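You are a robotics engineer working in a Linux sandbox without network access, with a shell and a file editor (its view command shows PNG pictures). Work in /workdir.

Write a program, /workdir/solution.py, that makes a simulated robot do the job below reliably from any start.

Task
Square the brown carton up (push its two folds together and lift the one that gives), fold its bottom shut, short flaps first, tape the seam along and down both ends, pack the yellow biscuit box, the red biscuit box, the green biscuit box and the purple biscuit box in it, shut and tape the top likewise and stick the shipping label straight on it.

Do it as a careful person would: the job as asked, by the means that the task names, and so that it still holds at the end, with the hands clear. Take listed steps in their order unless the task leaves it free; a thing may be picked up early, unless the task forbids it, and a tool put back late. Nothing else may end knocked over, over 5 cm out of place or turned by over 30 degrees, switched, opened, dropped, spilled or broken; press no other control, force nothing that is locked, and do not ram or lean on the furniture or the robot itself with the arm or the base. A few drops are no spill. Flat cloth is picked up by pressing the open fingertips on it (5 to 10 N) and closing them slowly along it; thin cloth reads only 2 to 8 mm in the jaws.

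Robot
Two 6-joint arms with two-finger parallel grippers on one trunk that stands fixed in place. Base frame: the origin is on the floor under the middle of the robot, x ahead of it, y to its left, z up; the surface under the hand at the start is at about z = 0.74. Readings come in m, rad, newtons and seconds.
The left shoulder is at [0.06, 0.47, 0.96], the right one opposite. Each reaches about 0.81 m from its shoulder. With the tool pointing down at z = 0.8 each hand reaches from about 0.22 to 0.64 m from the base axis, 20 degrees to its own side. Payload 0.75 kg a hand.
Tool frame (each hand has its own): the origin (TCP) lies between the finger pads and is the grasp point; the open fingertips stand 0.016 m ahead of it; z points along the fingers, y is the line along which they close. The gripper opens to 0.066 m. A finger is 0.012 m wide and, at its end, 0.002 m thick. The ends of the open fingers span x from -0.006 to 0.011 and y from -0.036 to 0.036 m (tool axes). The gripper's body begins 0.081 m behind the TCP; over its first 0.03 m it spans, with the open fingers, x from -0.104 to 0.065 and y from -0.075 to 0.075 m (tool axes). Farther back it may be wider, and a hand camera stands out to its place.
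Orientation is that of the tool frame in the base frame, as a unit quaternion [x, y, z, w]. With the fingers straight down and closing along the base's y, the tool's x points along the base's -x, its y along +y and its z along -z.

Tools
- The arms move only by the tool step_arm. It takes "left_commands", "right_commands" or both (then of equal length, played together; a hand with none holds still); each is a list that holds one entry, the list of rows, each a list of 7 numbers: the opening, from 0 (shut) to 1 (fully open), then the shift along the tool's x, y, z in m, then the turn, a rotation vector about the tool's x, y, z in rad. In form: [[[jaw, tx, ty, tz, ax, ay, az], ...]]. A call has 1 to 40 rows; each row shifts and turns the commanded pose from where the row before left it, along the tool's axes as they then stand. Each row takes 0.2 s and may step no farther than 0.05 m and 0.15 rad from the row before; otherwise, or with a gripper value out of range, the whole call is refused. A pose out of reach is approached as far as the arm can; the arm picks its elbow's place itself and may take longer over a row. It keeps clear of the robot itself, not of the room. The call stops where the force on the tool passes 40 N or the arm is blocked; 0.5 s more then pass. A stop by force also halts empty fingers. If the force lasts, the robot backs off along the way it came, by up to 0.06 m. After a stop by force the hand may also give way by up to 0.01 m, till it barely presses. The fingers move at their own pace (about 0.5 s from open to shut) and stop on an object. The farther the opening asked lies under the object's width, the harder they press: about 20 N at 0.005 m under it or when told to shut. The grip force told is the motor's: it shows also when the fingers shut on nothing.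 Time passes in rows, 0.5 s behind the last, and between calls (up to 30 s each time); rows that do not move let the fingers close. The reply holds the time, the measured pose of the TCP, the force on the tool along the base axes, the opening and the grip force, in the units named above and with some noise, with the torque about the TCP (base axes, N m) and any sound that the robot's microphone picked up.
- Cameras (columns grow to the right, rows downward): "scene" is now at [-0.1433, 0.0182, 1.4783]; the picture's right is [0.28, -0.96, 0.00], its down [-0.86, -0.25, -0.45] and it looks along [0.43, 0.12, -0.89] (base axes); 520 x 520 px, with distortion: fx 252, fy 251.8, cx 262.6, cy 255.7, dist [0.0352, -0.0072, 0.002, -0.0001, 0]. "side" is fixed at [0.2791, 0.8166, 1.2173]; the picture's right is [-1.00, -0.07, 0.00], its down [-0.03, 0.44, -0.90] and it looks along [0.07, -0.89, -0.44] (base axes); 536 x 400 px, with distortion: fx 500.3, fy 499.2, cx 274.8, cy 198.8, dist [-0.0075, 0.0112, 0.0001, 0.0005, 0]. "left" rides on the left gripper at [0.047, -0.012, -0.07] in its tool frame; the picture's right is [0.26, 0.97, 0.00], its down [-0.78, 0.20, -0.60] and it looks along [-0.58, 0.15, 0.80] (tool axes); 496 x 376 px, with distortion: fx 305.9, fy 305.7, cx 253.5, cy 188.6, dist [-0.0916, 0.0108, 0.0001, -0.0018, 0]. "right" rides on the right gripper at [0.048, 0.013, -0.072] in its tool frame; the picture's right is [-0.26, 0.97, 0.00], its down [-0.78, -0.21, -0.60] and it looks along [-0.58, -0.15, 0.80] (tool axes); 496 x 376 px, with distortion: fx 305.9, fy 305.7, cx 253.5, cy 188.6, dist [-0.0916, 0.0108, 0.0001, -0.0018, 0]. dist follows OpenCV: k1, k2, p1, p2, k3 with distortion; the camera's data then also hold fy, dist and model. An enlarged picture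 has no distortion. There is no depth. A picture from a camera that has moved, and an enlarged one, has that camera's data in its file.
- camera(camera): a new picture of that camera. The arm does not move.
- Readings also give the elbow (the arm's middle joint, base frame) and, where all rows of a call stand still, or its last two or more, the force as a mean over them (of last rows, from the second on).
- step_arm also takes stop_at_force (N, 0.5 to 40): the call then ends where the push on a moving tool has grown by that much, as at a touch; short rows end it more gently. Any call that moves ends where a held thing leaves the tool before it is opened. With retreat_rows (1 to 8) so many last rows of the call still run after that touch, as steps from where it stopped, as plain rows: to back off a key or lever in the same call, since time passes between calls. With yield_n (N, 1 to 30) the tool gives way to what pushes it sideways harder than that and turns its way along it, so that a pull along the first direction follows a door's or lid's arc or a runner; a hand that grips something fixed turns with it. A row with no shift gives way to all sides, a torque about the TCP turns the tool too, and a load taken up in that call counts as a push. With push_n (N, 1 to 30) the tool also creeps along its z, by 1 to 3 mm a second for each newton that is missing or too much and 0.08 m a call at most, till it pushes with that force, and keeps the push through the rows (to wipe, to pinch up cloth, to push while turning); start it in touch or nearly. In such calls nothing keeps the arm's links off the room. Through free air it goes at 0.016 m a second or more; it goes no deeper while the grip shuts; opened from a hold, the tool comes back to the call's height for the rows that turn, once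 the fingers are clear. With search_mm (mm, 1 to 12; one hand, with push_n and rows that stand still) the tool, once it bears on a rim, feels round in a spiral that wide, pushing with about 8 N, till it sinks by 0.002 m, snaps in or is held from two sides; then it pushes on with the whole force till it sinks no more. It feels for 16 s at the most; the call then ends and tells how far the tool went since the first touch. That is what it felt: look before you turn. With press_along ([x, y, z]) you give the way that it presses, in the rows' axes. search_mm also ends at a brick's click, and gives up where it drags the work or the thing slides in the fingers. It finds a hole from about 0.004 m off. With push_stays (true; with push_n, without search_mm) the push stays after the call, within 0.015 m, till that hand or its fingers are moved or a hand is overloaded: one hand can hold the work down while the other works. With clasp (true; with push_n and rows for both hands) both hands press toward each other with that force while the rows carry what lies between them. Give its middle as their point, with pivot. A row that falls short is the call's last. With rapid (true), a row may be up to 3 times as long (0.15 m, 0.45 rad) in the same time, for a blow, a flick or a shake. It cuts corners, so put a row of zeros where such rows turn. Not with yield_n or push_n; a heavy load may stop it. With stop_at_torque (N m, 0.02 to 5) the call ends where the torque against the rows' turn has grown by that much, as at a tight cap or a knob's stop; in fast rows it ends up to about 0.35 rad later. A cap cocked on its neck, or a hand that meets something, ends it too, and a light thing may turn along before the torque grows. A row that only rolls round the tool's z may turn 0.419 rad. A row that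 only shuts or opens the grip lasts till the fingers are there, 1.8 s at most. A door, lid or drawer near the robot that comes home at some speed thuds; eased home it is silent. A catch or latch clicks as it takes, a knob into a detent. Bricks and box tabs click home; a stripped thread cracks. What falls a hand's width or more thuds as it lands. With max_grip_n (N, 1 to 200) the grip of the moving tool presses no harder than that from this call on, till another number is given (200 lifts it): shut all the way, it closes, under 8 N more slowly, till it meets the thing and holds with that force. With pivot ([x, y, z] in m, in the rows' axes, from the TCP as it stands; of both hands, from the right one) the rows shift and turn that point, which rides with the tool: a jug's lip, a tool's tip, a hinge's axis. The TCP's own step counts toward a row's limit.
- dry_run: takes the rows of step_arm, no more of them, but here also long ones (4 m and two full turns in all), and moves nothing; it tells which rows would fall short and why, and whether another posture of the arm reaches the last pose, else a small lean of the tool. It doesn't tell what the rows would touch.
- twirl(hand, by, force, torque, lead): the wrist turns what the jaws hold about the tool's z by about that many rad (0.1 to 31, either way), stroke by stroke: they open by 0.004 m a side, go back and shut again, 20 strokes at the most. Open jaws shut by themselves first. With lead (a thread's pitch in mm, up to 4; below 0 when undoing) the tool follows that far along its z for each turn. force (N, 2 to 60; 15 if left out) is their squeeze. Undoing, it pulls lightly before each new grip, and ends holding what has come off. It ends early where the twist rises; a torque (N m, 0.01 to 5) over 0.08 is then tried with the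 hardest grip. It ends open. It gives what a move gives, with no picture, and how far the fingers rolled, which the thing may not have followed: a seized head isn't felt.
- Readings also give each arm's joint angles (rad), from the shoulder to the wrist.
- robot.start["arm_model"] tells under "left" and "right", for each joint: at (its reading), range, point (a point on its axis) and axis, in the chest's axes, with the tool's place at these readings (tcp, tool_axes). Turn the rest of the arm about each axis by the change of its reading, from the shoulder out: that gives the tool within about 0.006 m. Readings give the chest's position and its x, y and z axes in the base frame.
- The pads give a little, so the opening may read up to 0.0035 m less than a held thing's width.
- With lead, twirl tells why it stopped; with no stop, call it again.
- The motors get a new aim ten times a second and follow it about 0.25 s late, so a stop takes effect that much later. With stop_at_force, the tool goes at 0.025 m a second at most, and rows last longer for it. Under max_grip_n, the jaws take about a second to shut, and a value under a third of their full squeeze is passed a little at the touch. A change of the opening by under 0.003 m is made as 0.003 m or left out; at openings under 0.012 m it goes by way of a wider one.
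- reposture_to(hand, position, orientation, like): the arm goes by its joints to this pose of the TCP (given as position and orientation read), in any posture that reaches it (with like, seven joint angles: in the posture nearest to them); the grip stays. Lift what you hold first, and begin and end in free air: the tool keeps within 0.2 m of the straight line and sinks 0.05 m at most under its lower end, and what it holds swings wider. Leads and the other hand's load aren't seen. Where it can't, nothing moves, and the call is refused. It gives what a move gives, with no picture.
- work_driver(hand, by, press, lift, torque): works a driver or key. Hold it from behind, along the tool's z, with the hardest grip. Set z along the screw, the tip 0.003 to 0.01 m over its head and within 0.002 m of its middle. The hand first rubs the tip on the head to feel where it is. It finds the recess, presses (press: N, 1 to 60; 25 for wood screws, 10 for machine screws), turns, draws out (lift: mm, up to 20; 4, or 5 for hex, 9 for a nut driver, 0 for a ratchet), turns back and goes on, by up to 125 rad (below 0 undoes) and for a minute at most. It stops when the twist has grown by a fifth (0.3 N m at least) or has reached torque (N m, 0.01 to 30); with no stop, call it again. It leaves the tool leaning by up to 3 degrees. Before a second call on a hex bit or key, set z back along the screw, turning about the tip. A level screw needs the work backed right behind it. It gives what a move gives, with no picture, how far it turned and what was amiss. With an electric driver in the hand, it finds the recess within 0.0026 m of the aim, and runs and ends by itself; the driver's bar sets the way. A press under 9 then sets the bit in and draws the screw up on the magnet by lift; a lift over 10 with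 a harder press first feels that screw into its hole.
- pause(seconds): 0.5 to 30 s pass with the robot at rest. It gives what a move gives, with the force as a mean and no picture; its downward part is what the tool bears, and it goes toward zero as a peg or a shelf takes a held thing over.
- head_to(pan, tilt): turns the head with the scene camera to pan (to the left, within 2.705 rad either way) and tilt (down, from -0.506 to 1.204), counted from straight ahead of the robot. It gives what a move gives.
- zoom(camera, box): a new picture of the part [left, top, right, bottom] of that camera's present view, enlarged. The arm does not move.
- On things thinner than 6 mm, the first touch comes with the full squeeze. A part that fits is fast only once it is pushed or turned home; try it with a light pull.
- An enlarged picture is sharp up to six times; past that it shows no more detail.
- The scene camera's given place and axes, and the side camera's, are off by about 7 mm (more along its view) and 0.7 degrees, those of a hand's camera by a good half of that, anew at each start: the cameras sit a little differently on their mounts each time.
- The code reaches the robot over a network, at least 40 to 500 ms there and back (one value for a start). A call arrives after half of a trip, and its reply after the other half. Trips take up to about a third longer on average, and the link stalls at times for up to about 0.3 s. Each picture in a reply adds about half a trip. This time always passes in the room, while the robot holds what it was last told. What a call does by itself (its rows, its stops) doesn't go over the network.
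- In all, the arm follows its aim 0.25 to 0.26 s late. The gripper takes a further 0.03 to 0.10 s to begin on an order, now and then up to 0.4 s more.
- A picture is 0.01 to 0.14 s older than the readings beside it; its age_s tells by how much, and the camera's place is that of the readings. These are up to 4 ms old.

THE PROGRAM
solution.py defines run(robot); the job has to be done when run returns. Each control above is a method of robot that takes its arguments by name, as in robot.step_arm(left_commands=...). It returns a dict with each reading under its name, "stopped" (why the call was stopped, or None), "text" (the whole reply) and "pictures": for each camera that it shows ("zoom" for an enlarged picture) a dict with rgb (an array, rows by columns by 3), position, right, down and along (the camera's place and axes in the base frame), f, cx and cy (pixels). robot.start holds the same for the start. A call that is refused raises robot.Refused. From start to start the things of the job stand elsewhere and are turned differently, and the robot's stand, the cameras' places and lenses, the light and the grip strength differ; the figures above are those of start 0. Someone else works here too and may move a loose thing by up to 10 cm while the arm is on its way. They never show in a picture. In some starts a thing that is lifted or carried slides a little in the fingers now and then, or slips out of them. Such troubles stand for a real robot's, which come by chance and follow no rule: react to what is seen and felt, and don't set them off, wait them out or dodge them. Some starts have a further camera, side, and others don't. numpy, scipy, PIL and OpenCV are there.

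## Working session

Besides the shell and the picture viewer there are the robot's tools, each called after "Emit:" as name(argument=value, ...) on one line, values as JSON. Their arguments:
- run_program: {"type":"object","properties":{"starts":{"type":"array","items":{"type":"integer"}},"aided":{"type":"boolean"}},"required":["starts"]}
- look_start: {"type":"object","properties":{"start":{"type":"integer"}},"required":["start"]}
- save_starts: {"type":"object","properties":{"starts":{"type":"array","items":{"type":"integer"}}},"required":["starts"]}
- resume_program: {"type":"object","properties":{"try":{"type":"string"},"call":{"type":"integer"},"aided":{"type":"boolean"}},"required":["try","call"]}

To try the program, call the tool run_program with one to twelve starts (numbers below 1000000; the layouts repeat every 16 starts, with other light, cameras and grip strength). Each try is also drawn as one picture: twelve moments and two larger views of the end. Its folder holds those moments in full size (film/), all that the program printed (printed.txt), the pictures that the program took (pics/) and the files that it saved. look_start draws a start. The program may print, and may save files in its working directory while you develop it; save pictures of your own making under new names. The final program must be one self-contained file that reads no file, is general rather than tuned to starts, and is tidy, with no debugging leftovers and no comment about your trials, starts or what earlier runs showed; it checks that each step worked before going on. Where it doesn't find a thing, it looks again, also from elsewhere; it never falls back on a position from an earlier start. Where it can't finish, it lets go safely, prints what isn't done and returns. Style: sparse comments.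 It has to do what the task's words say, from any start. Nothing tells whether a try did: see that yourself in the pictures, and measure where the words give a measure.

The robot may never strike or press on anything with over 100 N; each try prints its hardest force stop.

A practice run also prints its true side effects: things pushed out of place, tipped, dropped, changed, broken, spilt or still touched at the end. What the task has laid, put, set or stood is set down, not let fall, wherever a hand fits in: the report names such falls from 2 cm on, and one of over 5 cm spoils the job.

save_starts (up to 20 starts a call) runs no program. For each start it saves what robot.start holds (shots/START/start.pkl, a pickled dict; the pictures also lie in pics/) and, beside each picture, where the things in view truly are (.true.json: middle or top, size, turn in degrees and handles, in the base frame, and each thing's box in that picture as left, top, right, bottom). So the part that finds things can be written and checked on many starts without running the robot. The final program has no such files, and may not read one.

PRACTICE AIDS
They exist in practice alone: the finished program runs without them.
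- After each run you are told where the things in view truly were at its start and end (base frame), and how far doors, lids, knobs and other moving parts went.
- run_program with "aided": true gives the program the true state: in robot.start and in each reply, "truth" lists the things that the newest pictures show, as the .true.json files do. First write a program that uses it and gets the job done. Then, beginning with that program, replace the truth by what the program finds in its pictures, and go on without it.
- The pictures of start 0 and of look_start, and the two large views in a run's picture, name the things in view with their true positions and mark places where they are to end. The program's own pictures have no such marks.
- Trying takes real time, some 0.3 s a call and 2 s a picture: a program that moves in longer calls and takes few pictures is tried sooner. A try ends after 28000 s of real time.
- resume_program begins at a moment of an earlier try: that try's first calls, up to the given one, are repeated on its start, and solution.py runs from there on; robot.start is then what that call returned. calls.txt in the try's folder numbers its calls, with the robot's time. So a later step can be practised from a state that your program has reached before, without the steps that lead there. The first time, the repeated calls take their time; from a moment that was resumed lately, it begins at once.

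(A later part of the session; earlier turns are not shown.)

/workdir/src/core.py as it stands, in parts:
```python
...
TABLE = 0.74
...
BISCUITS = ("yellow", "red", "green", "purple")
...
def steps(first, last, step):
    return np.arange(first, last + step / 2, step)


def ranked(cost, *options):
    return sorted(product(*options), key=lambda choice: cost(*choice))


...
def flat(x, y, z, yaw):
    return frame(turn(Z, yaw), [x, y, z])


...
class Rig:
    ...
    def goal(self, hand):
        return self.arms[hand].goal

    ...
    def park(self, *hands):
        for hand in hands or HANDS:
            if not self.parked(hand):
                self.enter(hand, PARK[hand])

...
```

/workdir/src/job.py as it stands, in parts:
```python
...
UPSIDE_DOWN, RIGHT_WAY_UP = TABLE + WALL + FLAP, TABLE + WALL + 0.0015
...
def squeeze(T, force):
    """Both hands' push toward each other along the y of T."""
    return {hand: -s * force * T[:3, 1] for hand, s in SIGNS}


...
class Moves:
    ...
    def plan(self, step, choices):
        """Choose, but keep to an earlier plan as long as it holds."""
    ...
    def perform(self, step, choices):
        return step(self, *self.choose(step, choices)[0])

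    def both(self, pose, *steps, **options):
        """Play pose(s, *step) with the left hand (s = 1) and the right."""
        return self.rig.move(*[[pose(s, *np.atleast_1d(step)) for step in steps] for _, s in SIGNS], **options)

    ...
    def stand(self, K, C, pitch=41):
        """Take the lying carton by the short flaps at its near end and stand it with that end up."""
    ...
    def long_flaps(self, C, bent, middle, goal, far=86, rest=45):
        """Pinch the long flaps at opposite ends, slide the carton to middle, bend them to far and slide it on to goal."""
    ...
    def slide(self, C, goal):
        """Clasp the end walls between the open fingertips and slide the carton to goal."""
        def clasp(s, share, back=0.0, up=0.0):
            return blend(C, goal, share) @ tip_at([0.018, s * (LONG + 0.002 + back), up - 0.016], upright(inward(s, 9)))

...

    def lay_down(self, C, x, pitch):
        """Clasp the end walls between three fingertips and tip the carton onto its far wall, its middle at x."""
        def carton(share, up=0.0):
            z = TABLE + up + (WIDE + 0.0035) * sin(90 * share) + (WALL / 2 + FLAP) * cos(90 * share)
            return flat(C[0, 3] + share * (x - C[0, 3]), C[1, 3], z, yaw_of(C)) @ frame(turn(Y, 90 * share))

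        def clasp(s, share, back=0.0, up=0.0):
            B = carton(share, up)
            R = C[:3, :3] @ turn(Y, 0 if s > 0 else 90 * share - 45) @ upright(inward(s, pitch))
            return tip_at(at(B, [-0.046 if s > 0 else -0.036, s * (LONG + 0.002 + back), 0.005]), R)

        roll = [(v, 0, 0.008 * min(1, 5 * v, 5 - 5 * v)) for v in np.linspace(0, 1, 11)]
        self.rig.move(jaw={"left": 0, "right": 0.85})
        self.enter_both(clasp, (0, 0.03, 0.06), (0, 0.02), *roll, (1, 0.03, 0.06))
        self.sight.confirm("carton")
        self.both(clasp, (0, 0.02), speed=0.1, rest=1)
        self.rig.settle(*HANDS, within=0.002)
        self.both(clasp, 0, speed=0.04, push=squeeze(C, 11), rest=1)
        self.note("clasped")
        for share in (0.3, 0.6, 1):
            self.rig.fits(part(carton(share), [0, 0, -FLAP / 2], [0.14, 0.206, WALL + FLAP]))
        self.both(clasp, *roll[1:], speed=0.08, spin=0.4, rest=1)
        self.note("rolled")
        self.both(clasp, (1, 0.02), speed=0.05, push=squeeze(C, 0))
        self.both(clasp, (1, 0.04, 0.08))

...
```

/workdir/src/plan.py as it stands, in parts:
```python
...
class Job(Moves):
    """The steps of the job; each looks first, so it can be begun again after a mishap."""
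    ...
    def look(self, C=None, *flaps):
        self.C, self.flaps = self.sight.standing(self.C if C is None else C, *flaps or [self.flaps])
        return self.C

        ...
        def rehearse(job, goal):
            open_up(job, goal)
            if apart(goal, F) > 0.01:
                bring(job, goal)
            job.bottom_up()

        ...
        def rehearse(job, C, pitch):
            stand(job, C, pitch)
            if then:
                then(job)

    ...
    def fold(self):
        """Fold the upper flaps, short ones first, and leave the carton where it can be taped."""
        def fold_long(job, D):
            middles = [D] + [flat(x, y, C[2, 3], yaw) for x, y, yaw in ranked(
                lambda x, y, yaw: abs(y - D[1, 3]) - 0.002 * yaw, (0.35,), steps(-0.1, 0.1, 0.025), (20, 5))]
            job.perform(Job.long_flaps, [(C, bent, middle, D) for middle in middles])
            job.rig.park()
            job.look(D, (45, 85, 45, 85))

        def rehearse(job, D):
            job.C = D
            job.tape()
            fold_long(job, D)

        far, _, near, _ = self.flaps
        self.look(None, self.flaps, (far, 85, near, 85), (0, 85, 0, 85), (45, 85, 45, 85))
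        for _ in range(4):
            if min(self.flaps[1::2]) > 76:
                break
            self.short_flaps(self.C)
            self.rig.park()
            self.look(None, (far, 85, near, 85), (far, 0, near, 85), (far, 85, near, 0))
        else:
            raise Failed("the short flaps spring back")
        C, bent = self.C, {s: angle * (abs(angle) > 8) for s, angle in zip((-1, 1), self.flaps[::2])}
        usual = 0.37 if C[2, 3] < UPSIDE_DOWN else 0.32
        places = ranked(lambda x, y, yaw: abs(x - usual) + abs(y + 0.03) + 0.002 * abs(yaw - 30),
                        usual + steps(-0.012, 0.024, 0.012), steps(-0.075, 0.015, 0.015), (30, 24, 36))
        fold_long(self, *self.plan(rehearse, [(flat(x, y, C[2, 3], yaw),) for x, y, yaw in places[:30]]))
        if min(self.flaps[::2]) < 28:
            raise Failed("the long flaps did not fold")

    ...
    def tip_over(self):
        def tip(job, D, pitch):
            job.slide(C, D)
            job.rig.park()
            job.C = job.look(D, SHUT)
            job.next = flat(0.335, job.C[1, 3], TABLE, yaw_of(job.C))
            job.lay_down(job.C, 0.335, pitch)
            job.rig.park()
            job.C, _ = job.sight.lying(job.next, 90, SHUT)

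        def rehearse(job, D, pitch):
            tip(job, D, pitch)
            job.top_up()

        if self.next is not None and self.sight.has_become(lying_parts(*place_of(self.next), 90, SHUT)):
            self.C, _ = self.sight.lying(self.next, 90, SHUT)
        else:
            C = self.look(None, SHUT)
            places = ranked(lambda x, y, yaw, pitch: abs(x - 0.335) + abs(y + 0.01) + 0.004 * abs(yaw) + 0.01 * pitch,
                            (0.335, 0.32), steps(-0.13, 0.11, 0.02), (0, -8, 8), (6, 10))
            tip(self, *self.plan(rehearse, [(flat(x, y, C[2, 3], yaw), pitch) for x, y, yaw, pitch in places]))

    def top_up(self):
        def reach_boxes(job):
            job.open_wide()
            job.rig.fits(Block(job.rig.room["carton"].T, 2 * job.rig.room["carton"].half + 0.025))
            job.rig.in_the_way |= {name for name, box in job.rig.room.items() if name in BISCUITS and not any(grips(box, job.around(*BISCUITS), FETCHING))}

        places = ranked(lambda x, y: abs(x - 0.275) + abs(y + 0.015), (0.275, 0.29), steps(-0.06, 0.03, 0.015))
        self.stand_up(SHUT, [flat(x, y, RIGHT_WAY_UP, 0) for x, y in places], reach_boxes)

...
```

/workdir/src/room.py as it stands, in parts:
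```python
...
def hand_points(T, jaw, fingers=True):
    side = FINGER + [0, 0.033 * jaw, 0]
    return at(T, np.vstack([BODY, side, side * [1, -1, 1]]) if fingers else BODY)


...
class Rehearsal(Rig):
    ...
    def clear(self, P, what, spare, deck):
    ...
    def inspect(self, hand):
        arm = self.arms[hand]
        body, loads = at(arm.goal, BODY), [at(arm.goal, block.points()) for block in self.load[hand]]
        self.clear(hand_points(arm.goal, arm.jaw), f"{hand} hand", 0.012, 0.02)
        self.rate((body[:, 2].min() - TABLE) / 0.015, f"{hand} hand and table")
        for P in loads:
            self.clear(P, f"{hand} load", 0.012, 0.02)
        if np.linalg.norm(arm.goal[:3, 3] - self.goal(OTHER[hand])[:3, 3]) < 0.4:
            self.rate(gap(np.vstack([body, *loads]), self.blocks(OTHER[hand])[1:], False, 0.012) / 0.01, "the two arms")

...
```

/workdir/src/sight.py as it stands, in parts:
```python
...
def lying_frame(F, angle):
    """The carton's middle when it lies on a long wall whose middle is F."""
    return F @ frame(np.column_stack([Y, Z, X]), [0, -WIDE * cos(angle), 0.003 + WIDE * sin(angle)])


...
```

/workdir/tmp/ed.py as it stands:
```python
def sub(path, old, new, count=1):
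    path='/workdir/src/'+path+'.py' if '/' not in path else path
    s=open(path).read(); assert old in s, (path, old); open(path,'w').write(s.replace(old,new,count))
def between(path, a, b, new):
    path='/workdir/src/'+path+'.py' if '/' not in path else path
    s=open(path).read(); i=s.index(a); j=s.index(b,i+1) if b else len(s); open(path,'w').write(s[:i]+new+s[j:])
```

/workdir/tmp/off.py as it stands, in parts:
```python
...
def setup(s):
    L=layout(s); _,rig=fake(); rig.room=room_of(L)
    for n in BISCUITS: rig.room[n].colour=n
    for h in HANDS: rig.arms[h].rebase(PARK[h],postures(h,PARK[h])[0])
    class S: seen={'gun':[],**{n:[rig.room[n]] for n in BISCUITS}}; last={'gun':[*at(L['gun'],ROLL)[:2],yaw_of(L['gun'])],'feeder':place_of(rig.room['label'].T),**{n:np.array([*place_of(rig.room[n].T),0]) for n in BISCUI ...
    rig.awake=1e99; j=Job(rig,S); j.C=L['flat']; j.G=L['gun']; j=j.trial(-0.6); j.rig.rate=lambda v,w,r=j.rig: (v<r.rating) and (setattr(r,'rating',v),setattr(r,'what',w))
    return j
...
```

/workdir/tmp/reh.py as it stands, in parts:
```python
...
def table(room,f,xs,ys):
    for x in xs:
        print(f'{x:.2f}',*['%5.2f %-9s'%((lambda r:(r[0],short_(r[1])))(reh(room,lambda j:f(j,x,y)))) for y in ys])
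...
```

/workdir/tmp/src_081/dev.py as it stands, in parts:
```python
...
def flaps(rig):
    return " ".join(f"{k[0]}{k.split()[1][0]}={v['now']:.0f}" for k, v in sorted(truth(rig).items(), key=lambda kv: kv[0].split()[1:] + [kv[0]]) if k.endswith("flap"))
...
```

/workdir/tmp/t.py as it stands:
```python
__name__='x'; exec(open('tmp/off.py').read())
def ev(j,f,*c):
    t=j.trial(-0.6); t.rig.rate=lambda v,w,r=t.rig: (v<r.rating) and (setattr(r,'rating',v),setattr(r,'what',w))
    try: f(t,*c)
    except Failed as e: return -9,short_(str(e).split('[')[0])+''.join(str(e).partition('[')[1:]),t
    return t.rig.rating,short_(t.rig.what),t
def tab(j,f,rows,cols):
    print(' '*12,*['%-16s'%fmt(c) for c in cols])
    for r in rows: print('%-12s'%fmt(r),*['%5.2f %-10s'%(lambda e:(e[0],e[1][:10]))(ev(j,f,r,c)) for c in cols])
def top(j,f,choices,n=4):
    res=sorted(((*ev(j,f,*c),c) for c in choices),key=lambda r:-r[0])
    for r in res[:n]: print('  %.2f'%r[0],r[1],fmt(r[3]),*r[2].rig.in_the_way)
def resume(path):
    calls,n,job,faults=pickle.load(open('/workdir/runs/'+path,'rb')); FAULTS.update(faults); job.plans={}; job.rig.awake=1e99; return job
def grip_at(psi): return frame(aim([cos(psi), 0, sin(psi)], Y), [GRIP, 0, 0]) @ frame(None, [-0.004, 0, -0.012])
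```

```bash
cd /workdir && python3 - <<'E'
import sys; sys.path.insert(0,'tmp')
from ed import *
sub('job','[-0.046 if s > 0 else -0.036, s','[-0.052 if s > 0 else -0.041, s')
sub('job','jaw={"left": 0, "right": 0.85}','jaw={"left": 0, "right": 0.75}')
between('plan','        def fold_long(job, D):','        def rehearse(job, D):\n            job.C = D','''        def bend_at(job, middle):
            job.long_flaps(C, bent, middle, middle)

        def fold_long(job, D):
            job.perform(Job.long_flaps, [(C, bent, D, D), (C, bent, middle, D)])
            job.rig.park()
            job.look(D, (45, 85, 45, 85))

''')
between('plan','        places = ranked(lambda x, y, yaw: abs(x - usual)','        if min(self.flaps[::2]) < 28:','''        middle, = self.plan(bend_at, places(steps(0.29, 0.41, 0.03), steps(-0.1, 0.1, 0.025), (30, 20, 5, -8)))
        fold_long(self, *self.plan(rehearse, places(usual + steps(-0.012, 0.024, 0.012), steps(-0.075, 0.015, 0.015), (30, 24, 36))[:30]))
''')
sub('plan','''        far, _, near, _ = self.flaps
''','''        def places(*options):
            best = ranked(lambda x, y, yaw: abs(x - usual) + abs(y + 0.03) + 0.002 * abs(yaw - 30), *options)
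            return [(flat(x, y, C[2, 3], yaw),) for x, y, yaw in best]

        far, _, near, _ = self.flaps
''')
E
cat > tmp/p1.py <<'E'
exec(open('tmp/t.py').read())
j=setup(int(sys.argv[1]))
for n in BISCUITS: j.rig.room.pop(n)
def lay(t,x,y,yaw,pitch,x2):
    C=flat(0.32,-0.03,UPSIDE_DOWN,30); D=flat(x,y,UPSIDE_DOWN,yaw)
    t.lay_down(D,x2,pitch); t.rig.park()
    t.stand(lying_frame(flat(x2,y,TABLE,yaw),90),flat(0.275,0,RIGHT_WAY_UP,0),41);t.rig.park(); t.slide(C,D)
top(j,lay,list(product((0.335,),(-0.07,-0.03,0.01,0.05,0.07,0.09,0.11),(-8,0,8,14),(6,10,12),(0.335,0.35))),16)
E
export OMP_NUM_THREADS=1; (timeout 570 python3 tmp/p1.py 0 > tmp/a.txt 2>&1 & timeout 570 python3 tmp/p1.py 6 > tmp/b.txt 2>&1; wait); paste tmp/a.txt tmp/b.txt
```

```text
  0.33 L/label [0.335 0.07 8 12 0.335]	  0.33 L/label [0.335 -0.03 8 12 0.335]
  0.33 L/label [0.335 0.07 8 12 0.35]	  0.33 L/label [0.335 -0.03 8 12 0.35]
  0.33 L/label [0.335 0.11 14 12 0.35]	  0.33 L/label [0.335 -0.03 14 12 0.35]
  0.33 L/label [0.335 0.07 14 12 0.35]	  0.33 L/label [0.335 0.01 8 12 0.335]
  0.33 L/label [0.335 0.09 0 12 0.335]	  0.33 L/label [0.335 0.01 8 12 0.35]
  0.33 L/label [0.335 0.09 0 12 0.35]	  0.33 L/label [0.335 0.01 14 12 0.35]
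  0.33 L/label [0.335 0.09 8 12 0.335]	  0.31 R/roll [0.335 -0.07 14 12 0.35]
  0.33 L/label [0.335 0.09 8 12 0.35]	  0.23 R/roll [0.335 -0.07 8 12 0.335]
  0.33 L/label [0.335 0.09 14 12 0.35]	  0.23 R/roll [0.335 -0.07 8 12 0.35]
  0.33 L/label [0.335 0.11 0 12 0.335]	  0.14 L/deck [0.335 -0.07 14 10 0.335]
  0.33 L/label [0.335 0.11 0 12 0.35]	  0.14 L/deck [0.335 -0.07 14 12 0.335]
  0.33 L/label [0.335 0.11 8 12 0.335]	  0.14 L/deck [0.335 0.01 14 6 0.335]
  0.33 L/label [0.335 0.11 8 12 0.35]	  0.14 L/deck [0.335 0.01 14 12 0.335]
  0.31 R/roll [0.335 0.01 14 12 0.35]	  0.14 L/deck [0.335 -0.03 14 6 0.335]
  0.31 R/roll [0.335 0.05 8 12 0.35]	  0.14 L/deck [0.335 -0.03 14 12 0.335]
  0.31 R/roll [0.335 0.05 14 12 0.35]	  0.13 R/roll [0.335 -0.07 0 12 0.335]
```

```bash
cd /workdir && python3 - <<'E'
import sys; sys.path.insert(0,'tmp')
from ed import *
sub('job','[-0.052 if s > 0 else -0.041, s','[-0.054 if s > 0 else -0.041, s')
sub('job','def lay_down(self, C, x, pitch):','def lay_down(self, C, x, pitch, spare):')
sub('job','tip the carton onto its far wall, its middle at x."""','tip the carton onto its far wall, its middle at x and spare above the table."""')
sub('job','(v, 0, 0.008 * min(1, 5 * v, 5 - 5 * v))','(v, 0, min(0.008, 0.04 * v, spare + 0.04 * (1 - v)))')
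sub('job','''        self.both(clasp, (1, 0.02), speed=0.05, push=squeeze(C, 0))
''','''        self.both(clasp, (1, 0.02, spare), speed=0.05, push=squeeze(C, 0))
''')
sub('plan','def tip(job, D, pitch):','def tip(job, D, *clasp):')
sub('plan','job.lay_down(job.C, 0.335, pitch)','job.lay_down(job.C, 0.335, *clasp)')
sub('plan','''        def rehearse(job, D, pitch):
            tip(job, D, pitch)
''','''        def rehearse(job, *choice):
            tip(job, *choice)
''')
between('plan','            places = ranked(lambda x, y, yaw, pitch','    def top_up','''            places = ranked(lambda y, yaw, clasp: abs(y + 0.01) + 0.004 * abs(yaw) + 0.006 * clasp[0] + 3 * clasp[1],
                            steps(-0.13, 0.11, 0.02), (0, -8, 8), ((6, 0), (10, 0), (10, 0.008)))
            tip(self, *self.plan(rehearse, [(flat(0.335, y, C[2, 3], yaw), *clasp) for y, yaw, clasp in places]))

''')
sub('room','self.clear(hand_points(arm.goal, arm.jaw), f"{hand} hand", 0.012, 0.02)','self.clear(hand_points(arm.goal, arm.jaw), f"{hand} hand", 0.012, 0.02 - 0.006 * (arm.goal[2, 3] < 0.85))')
E
time ./O 0 6 1 5
```

```text
== 0 aside purple aside red square_up 0.68 L/feeder 47s | bottom_up 0.92 L/deck 0s | fold 1 1s | tape 1 1s | tip_over 0.60 R/roll 0s | top_up 0.92 L/deck 0s | open_wide 1 0s | pack 0.97 Lload/feeder green 0s | fold 0.60 R/roll 26s | tape 1 0s | stick_label 0.93 L/feeder 0s | 
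== 6 square_up 0.70 L/deck 22s | bottom_up 0.80 L/deck 0s | fold 1 1s | tape 1 0s | tip_over 0.88 L/label 0s | top_up 0.66 L/deck 0s | open_wide 1 0s | pack 1 green 0s | fold 0.45 Ljoints 34s | tape 0.80 Rload/label 1s | stick_label 0.69 L/feeder 1s | 
== 1 aside green square_up 0.69 R/roll 13s | bottom_up 0.92 L/deck 0s | fold 1 1s | tape 1 0s | tip_over 0.88 L/label 0s | top_up 0.92 L/deck 0s | open_wide 1 0s | pack 0.36 R/roll purple 0s | fold 0.74 L/feeder 15s | tape 1 0s | stick_label 1 0s | 
== 5 square_up 0.61 Ljoints 21s | bottom_up 0.80 L/deck 0s | fold 1 1s | tape 1 0s | tip_over 0.87 carton/feeder 0s | top_up 0.92 R/deck 0s | open_wide 1 0s | pack 1 0s | fold 0.85 L/feeder 5s | tape 1 0s | stick_label 0.78 L/shutcarton 0s | 
real	1m46.917s
user	3m14.072s
sys	0m0.333s
```

```bash
cd /workdir; ./B 'watch=True, tries=4'
```

```text
(no output)
```

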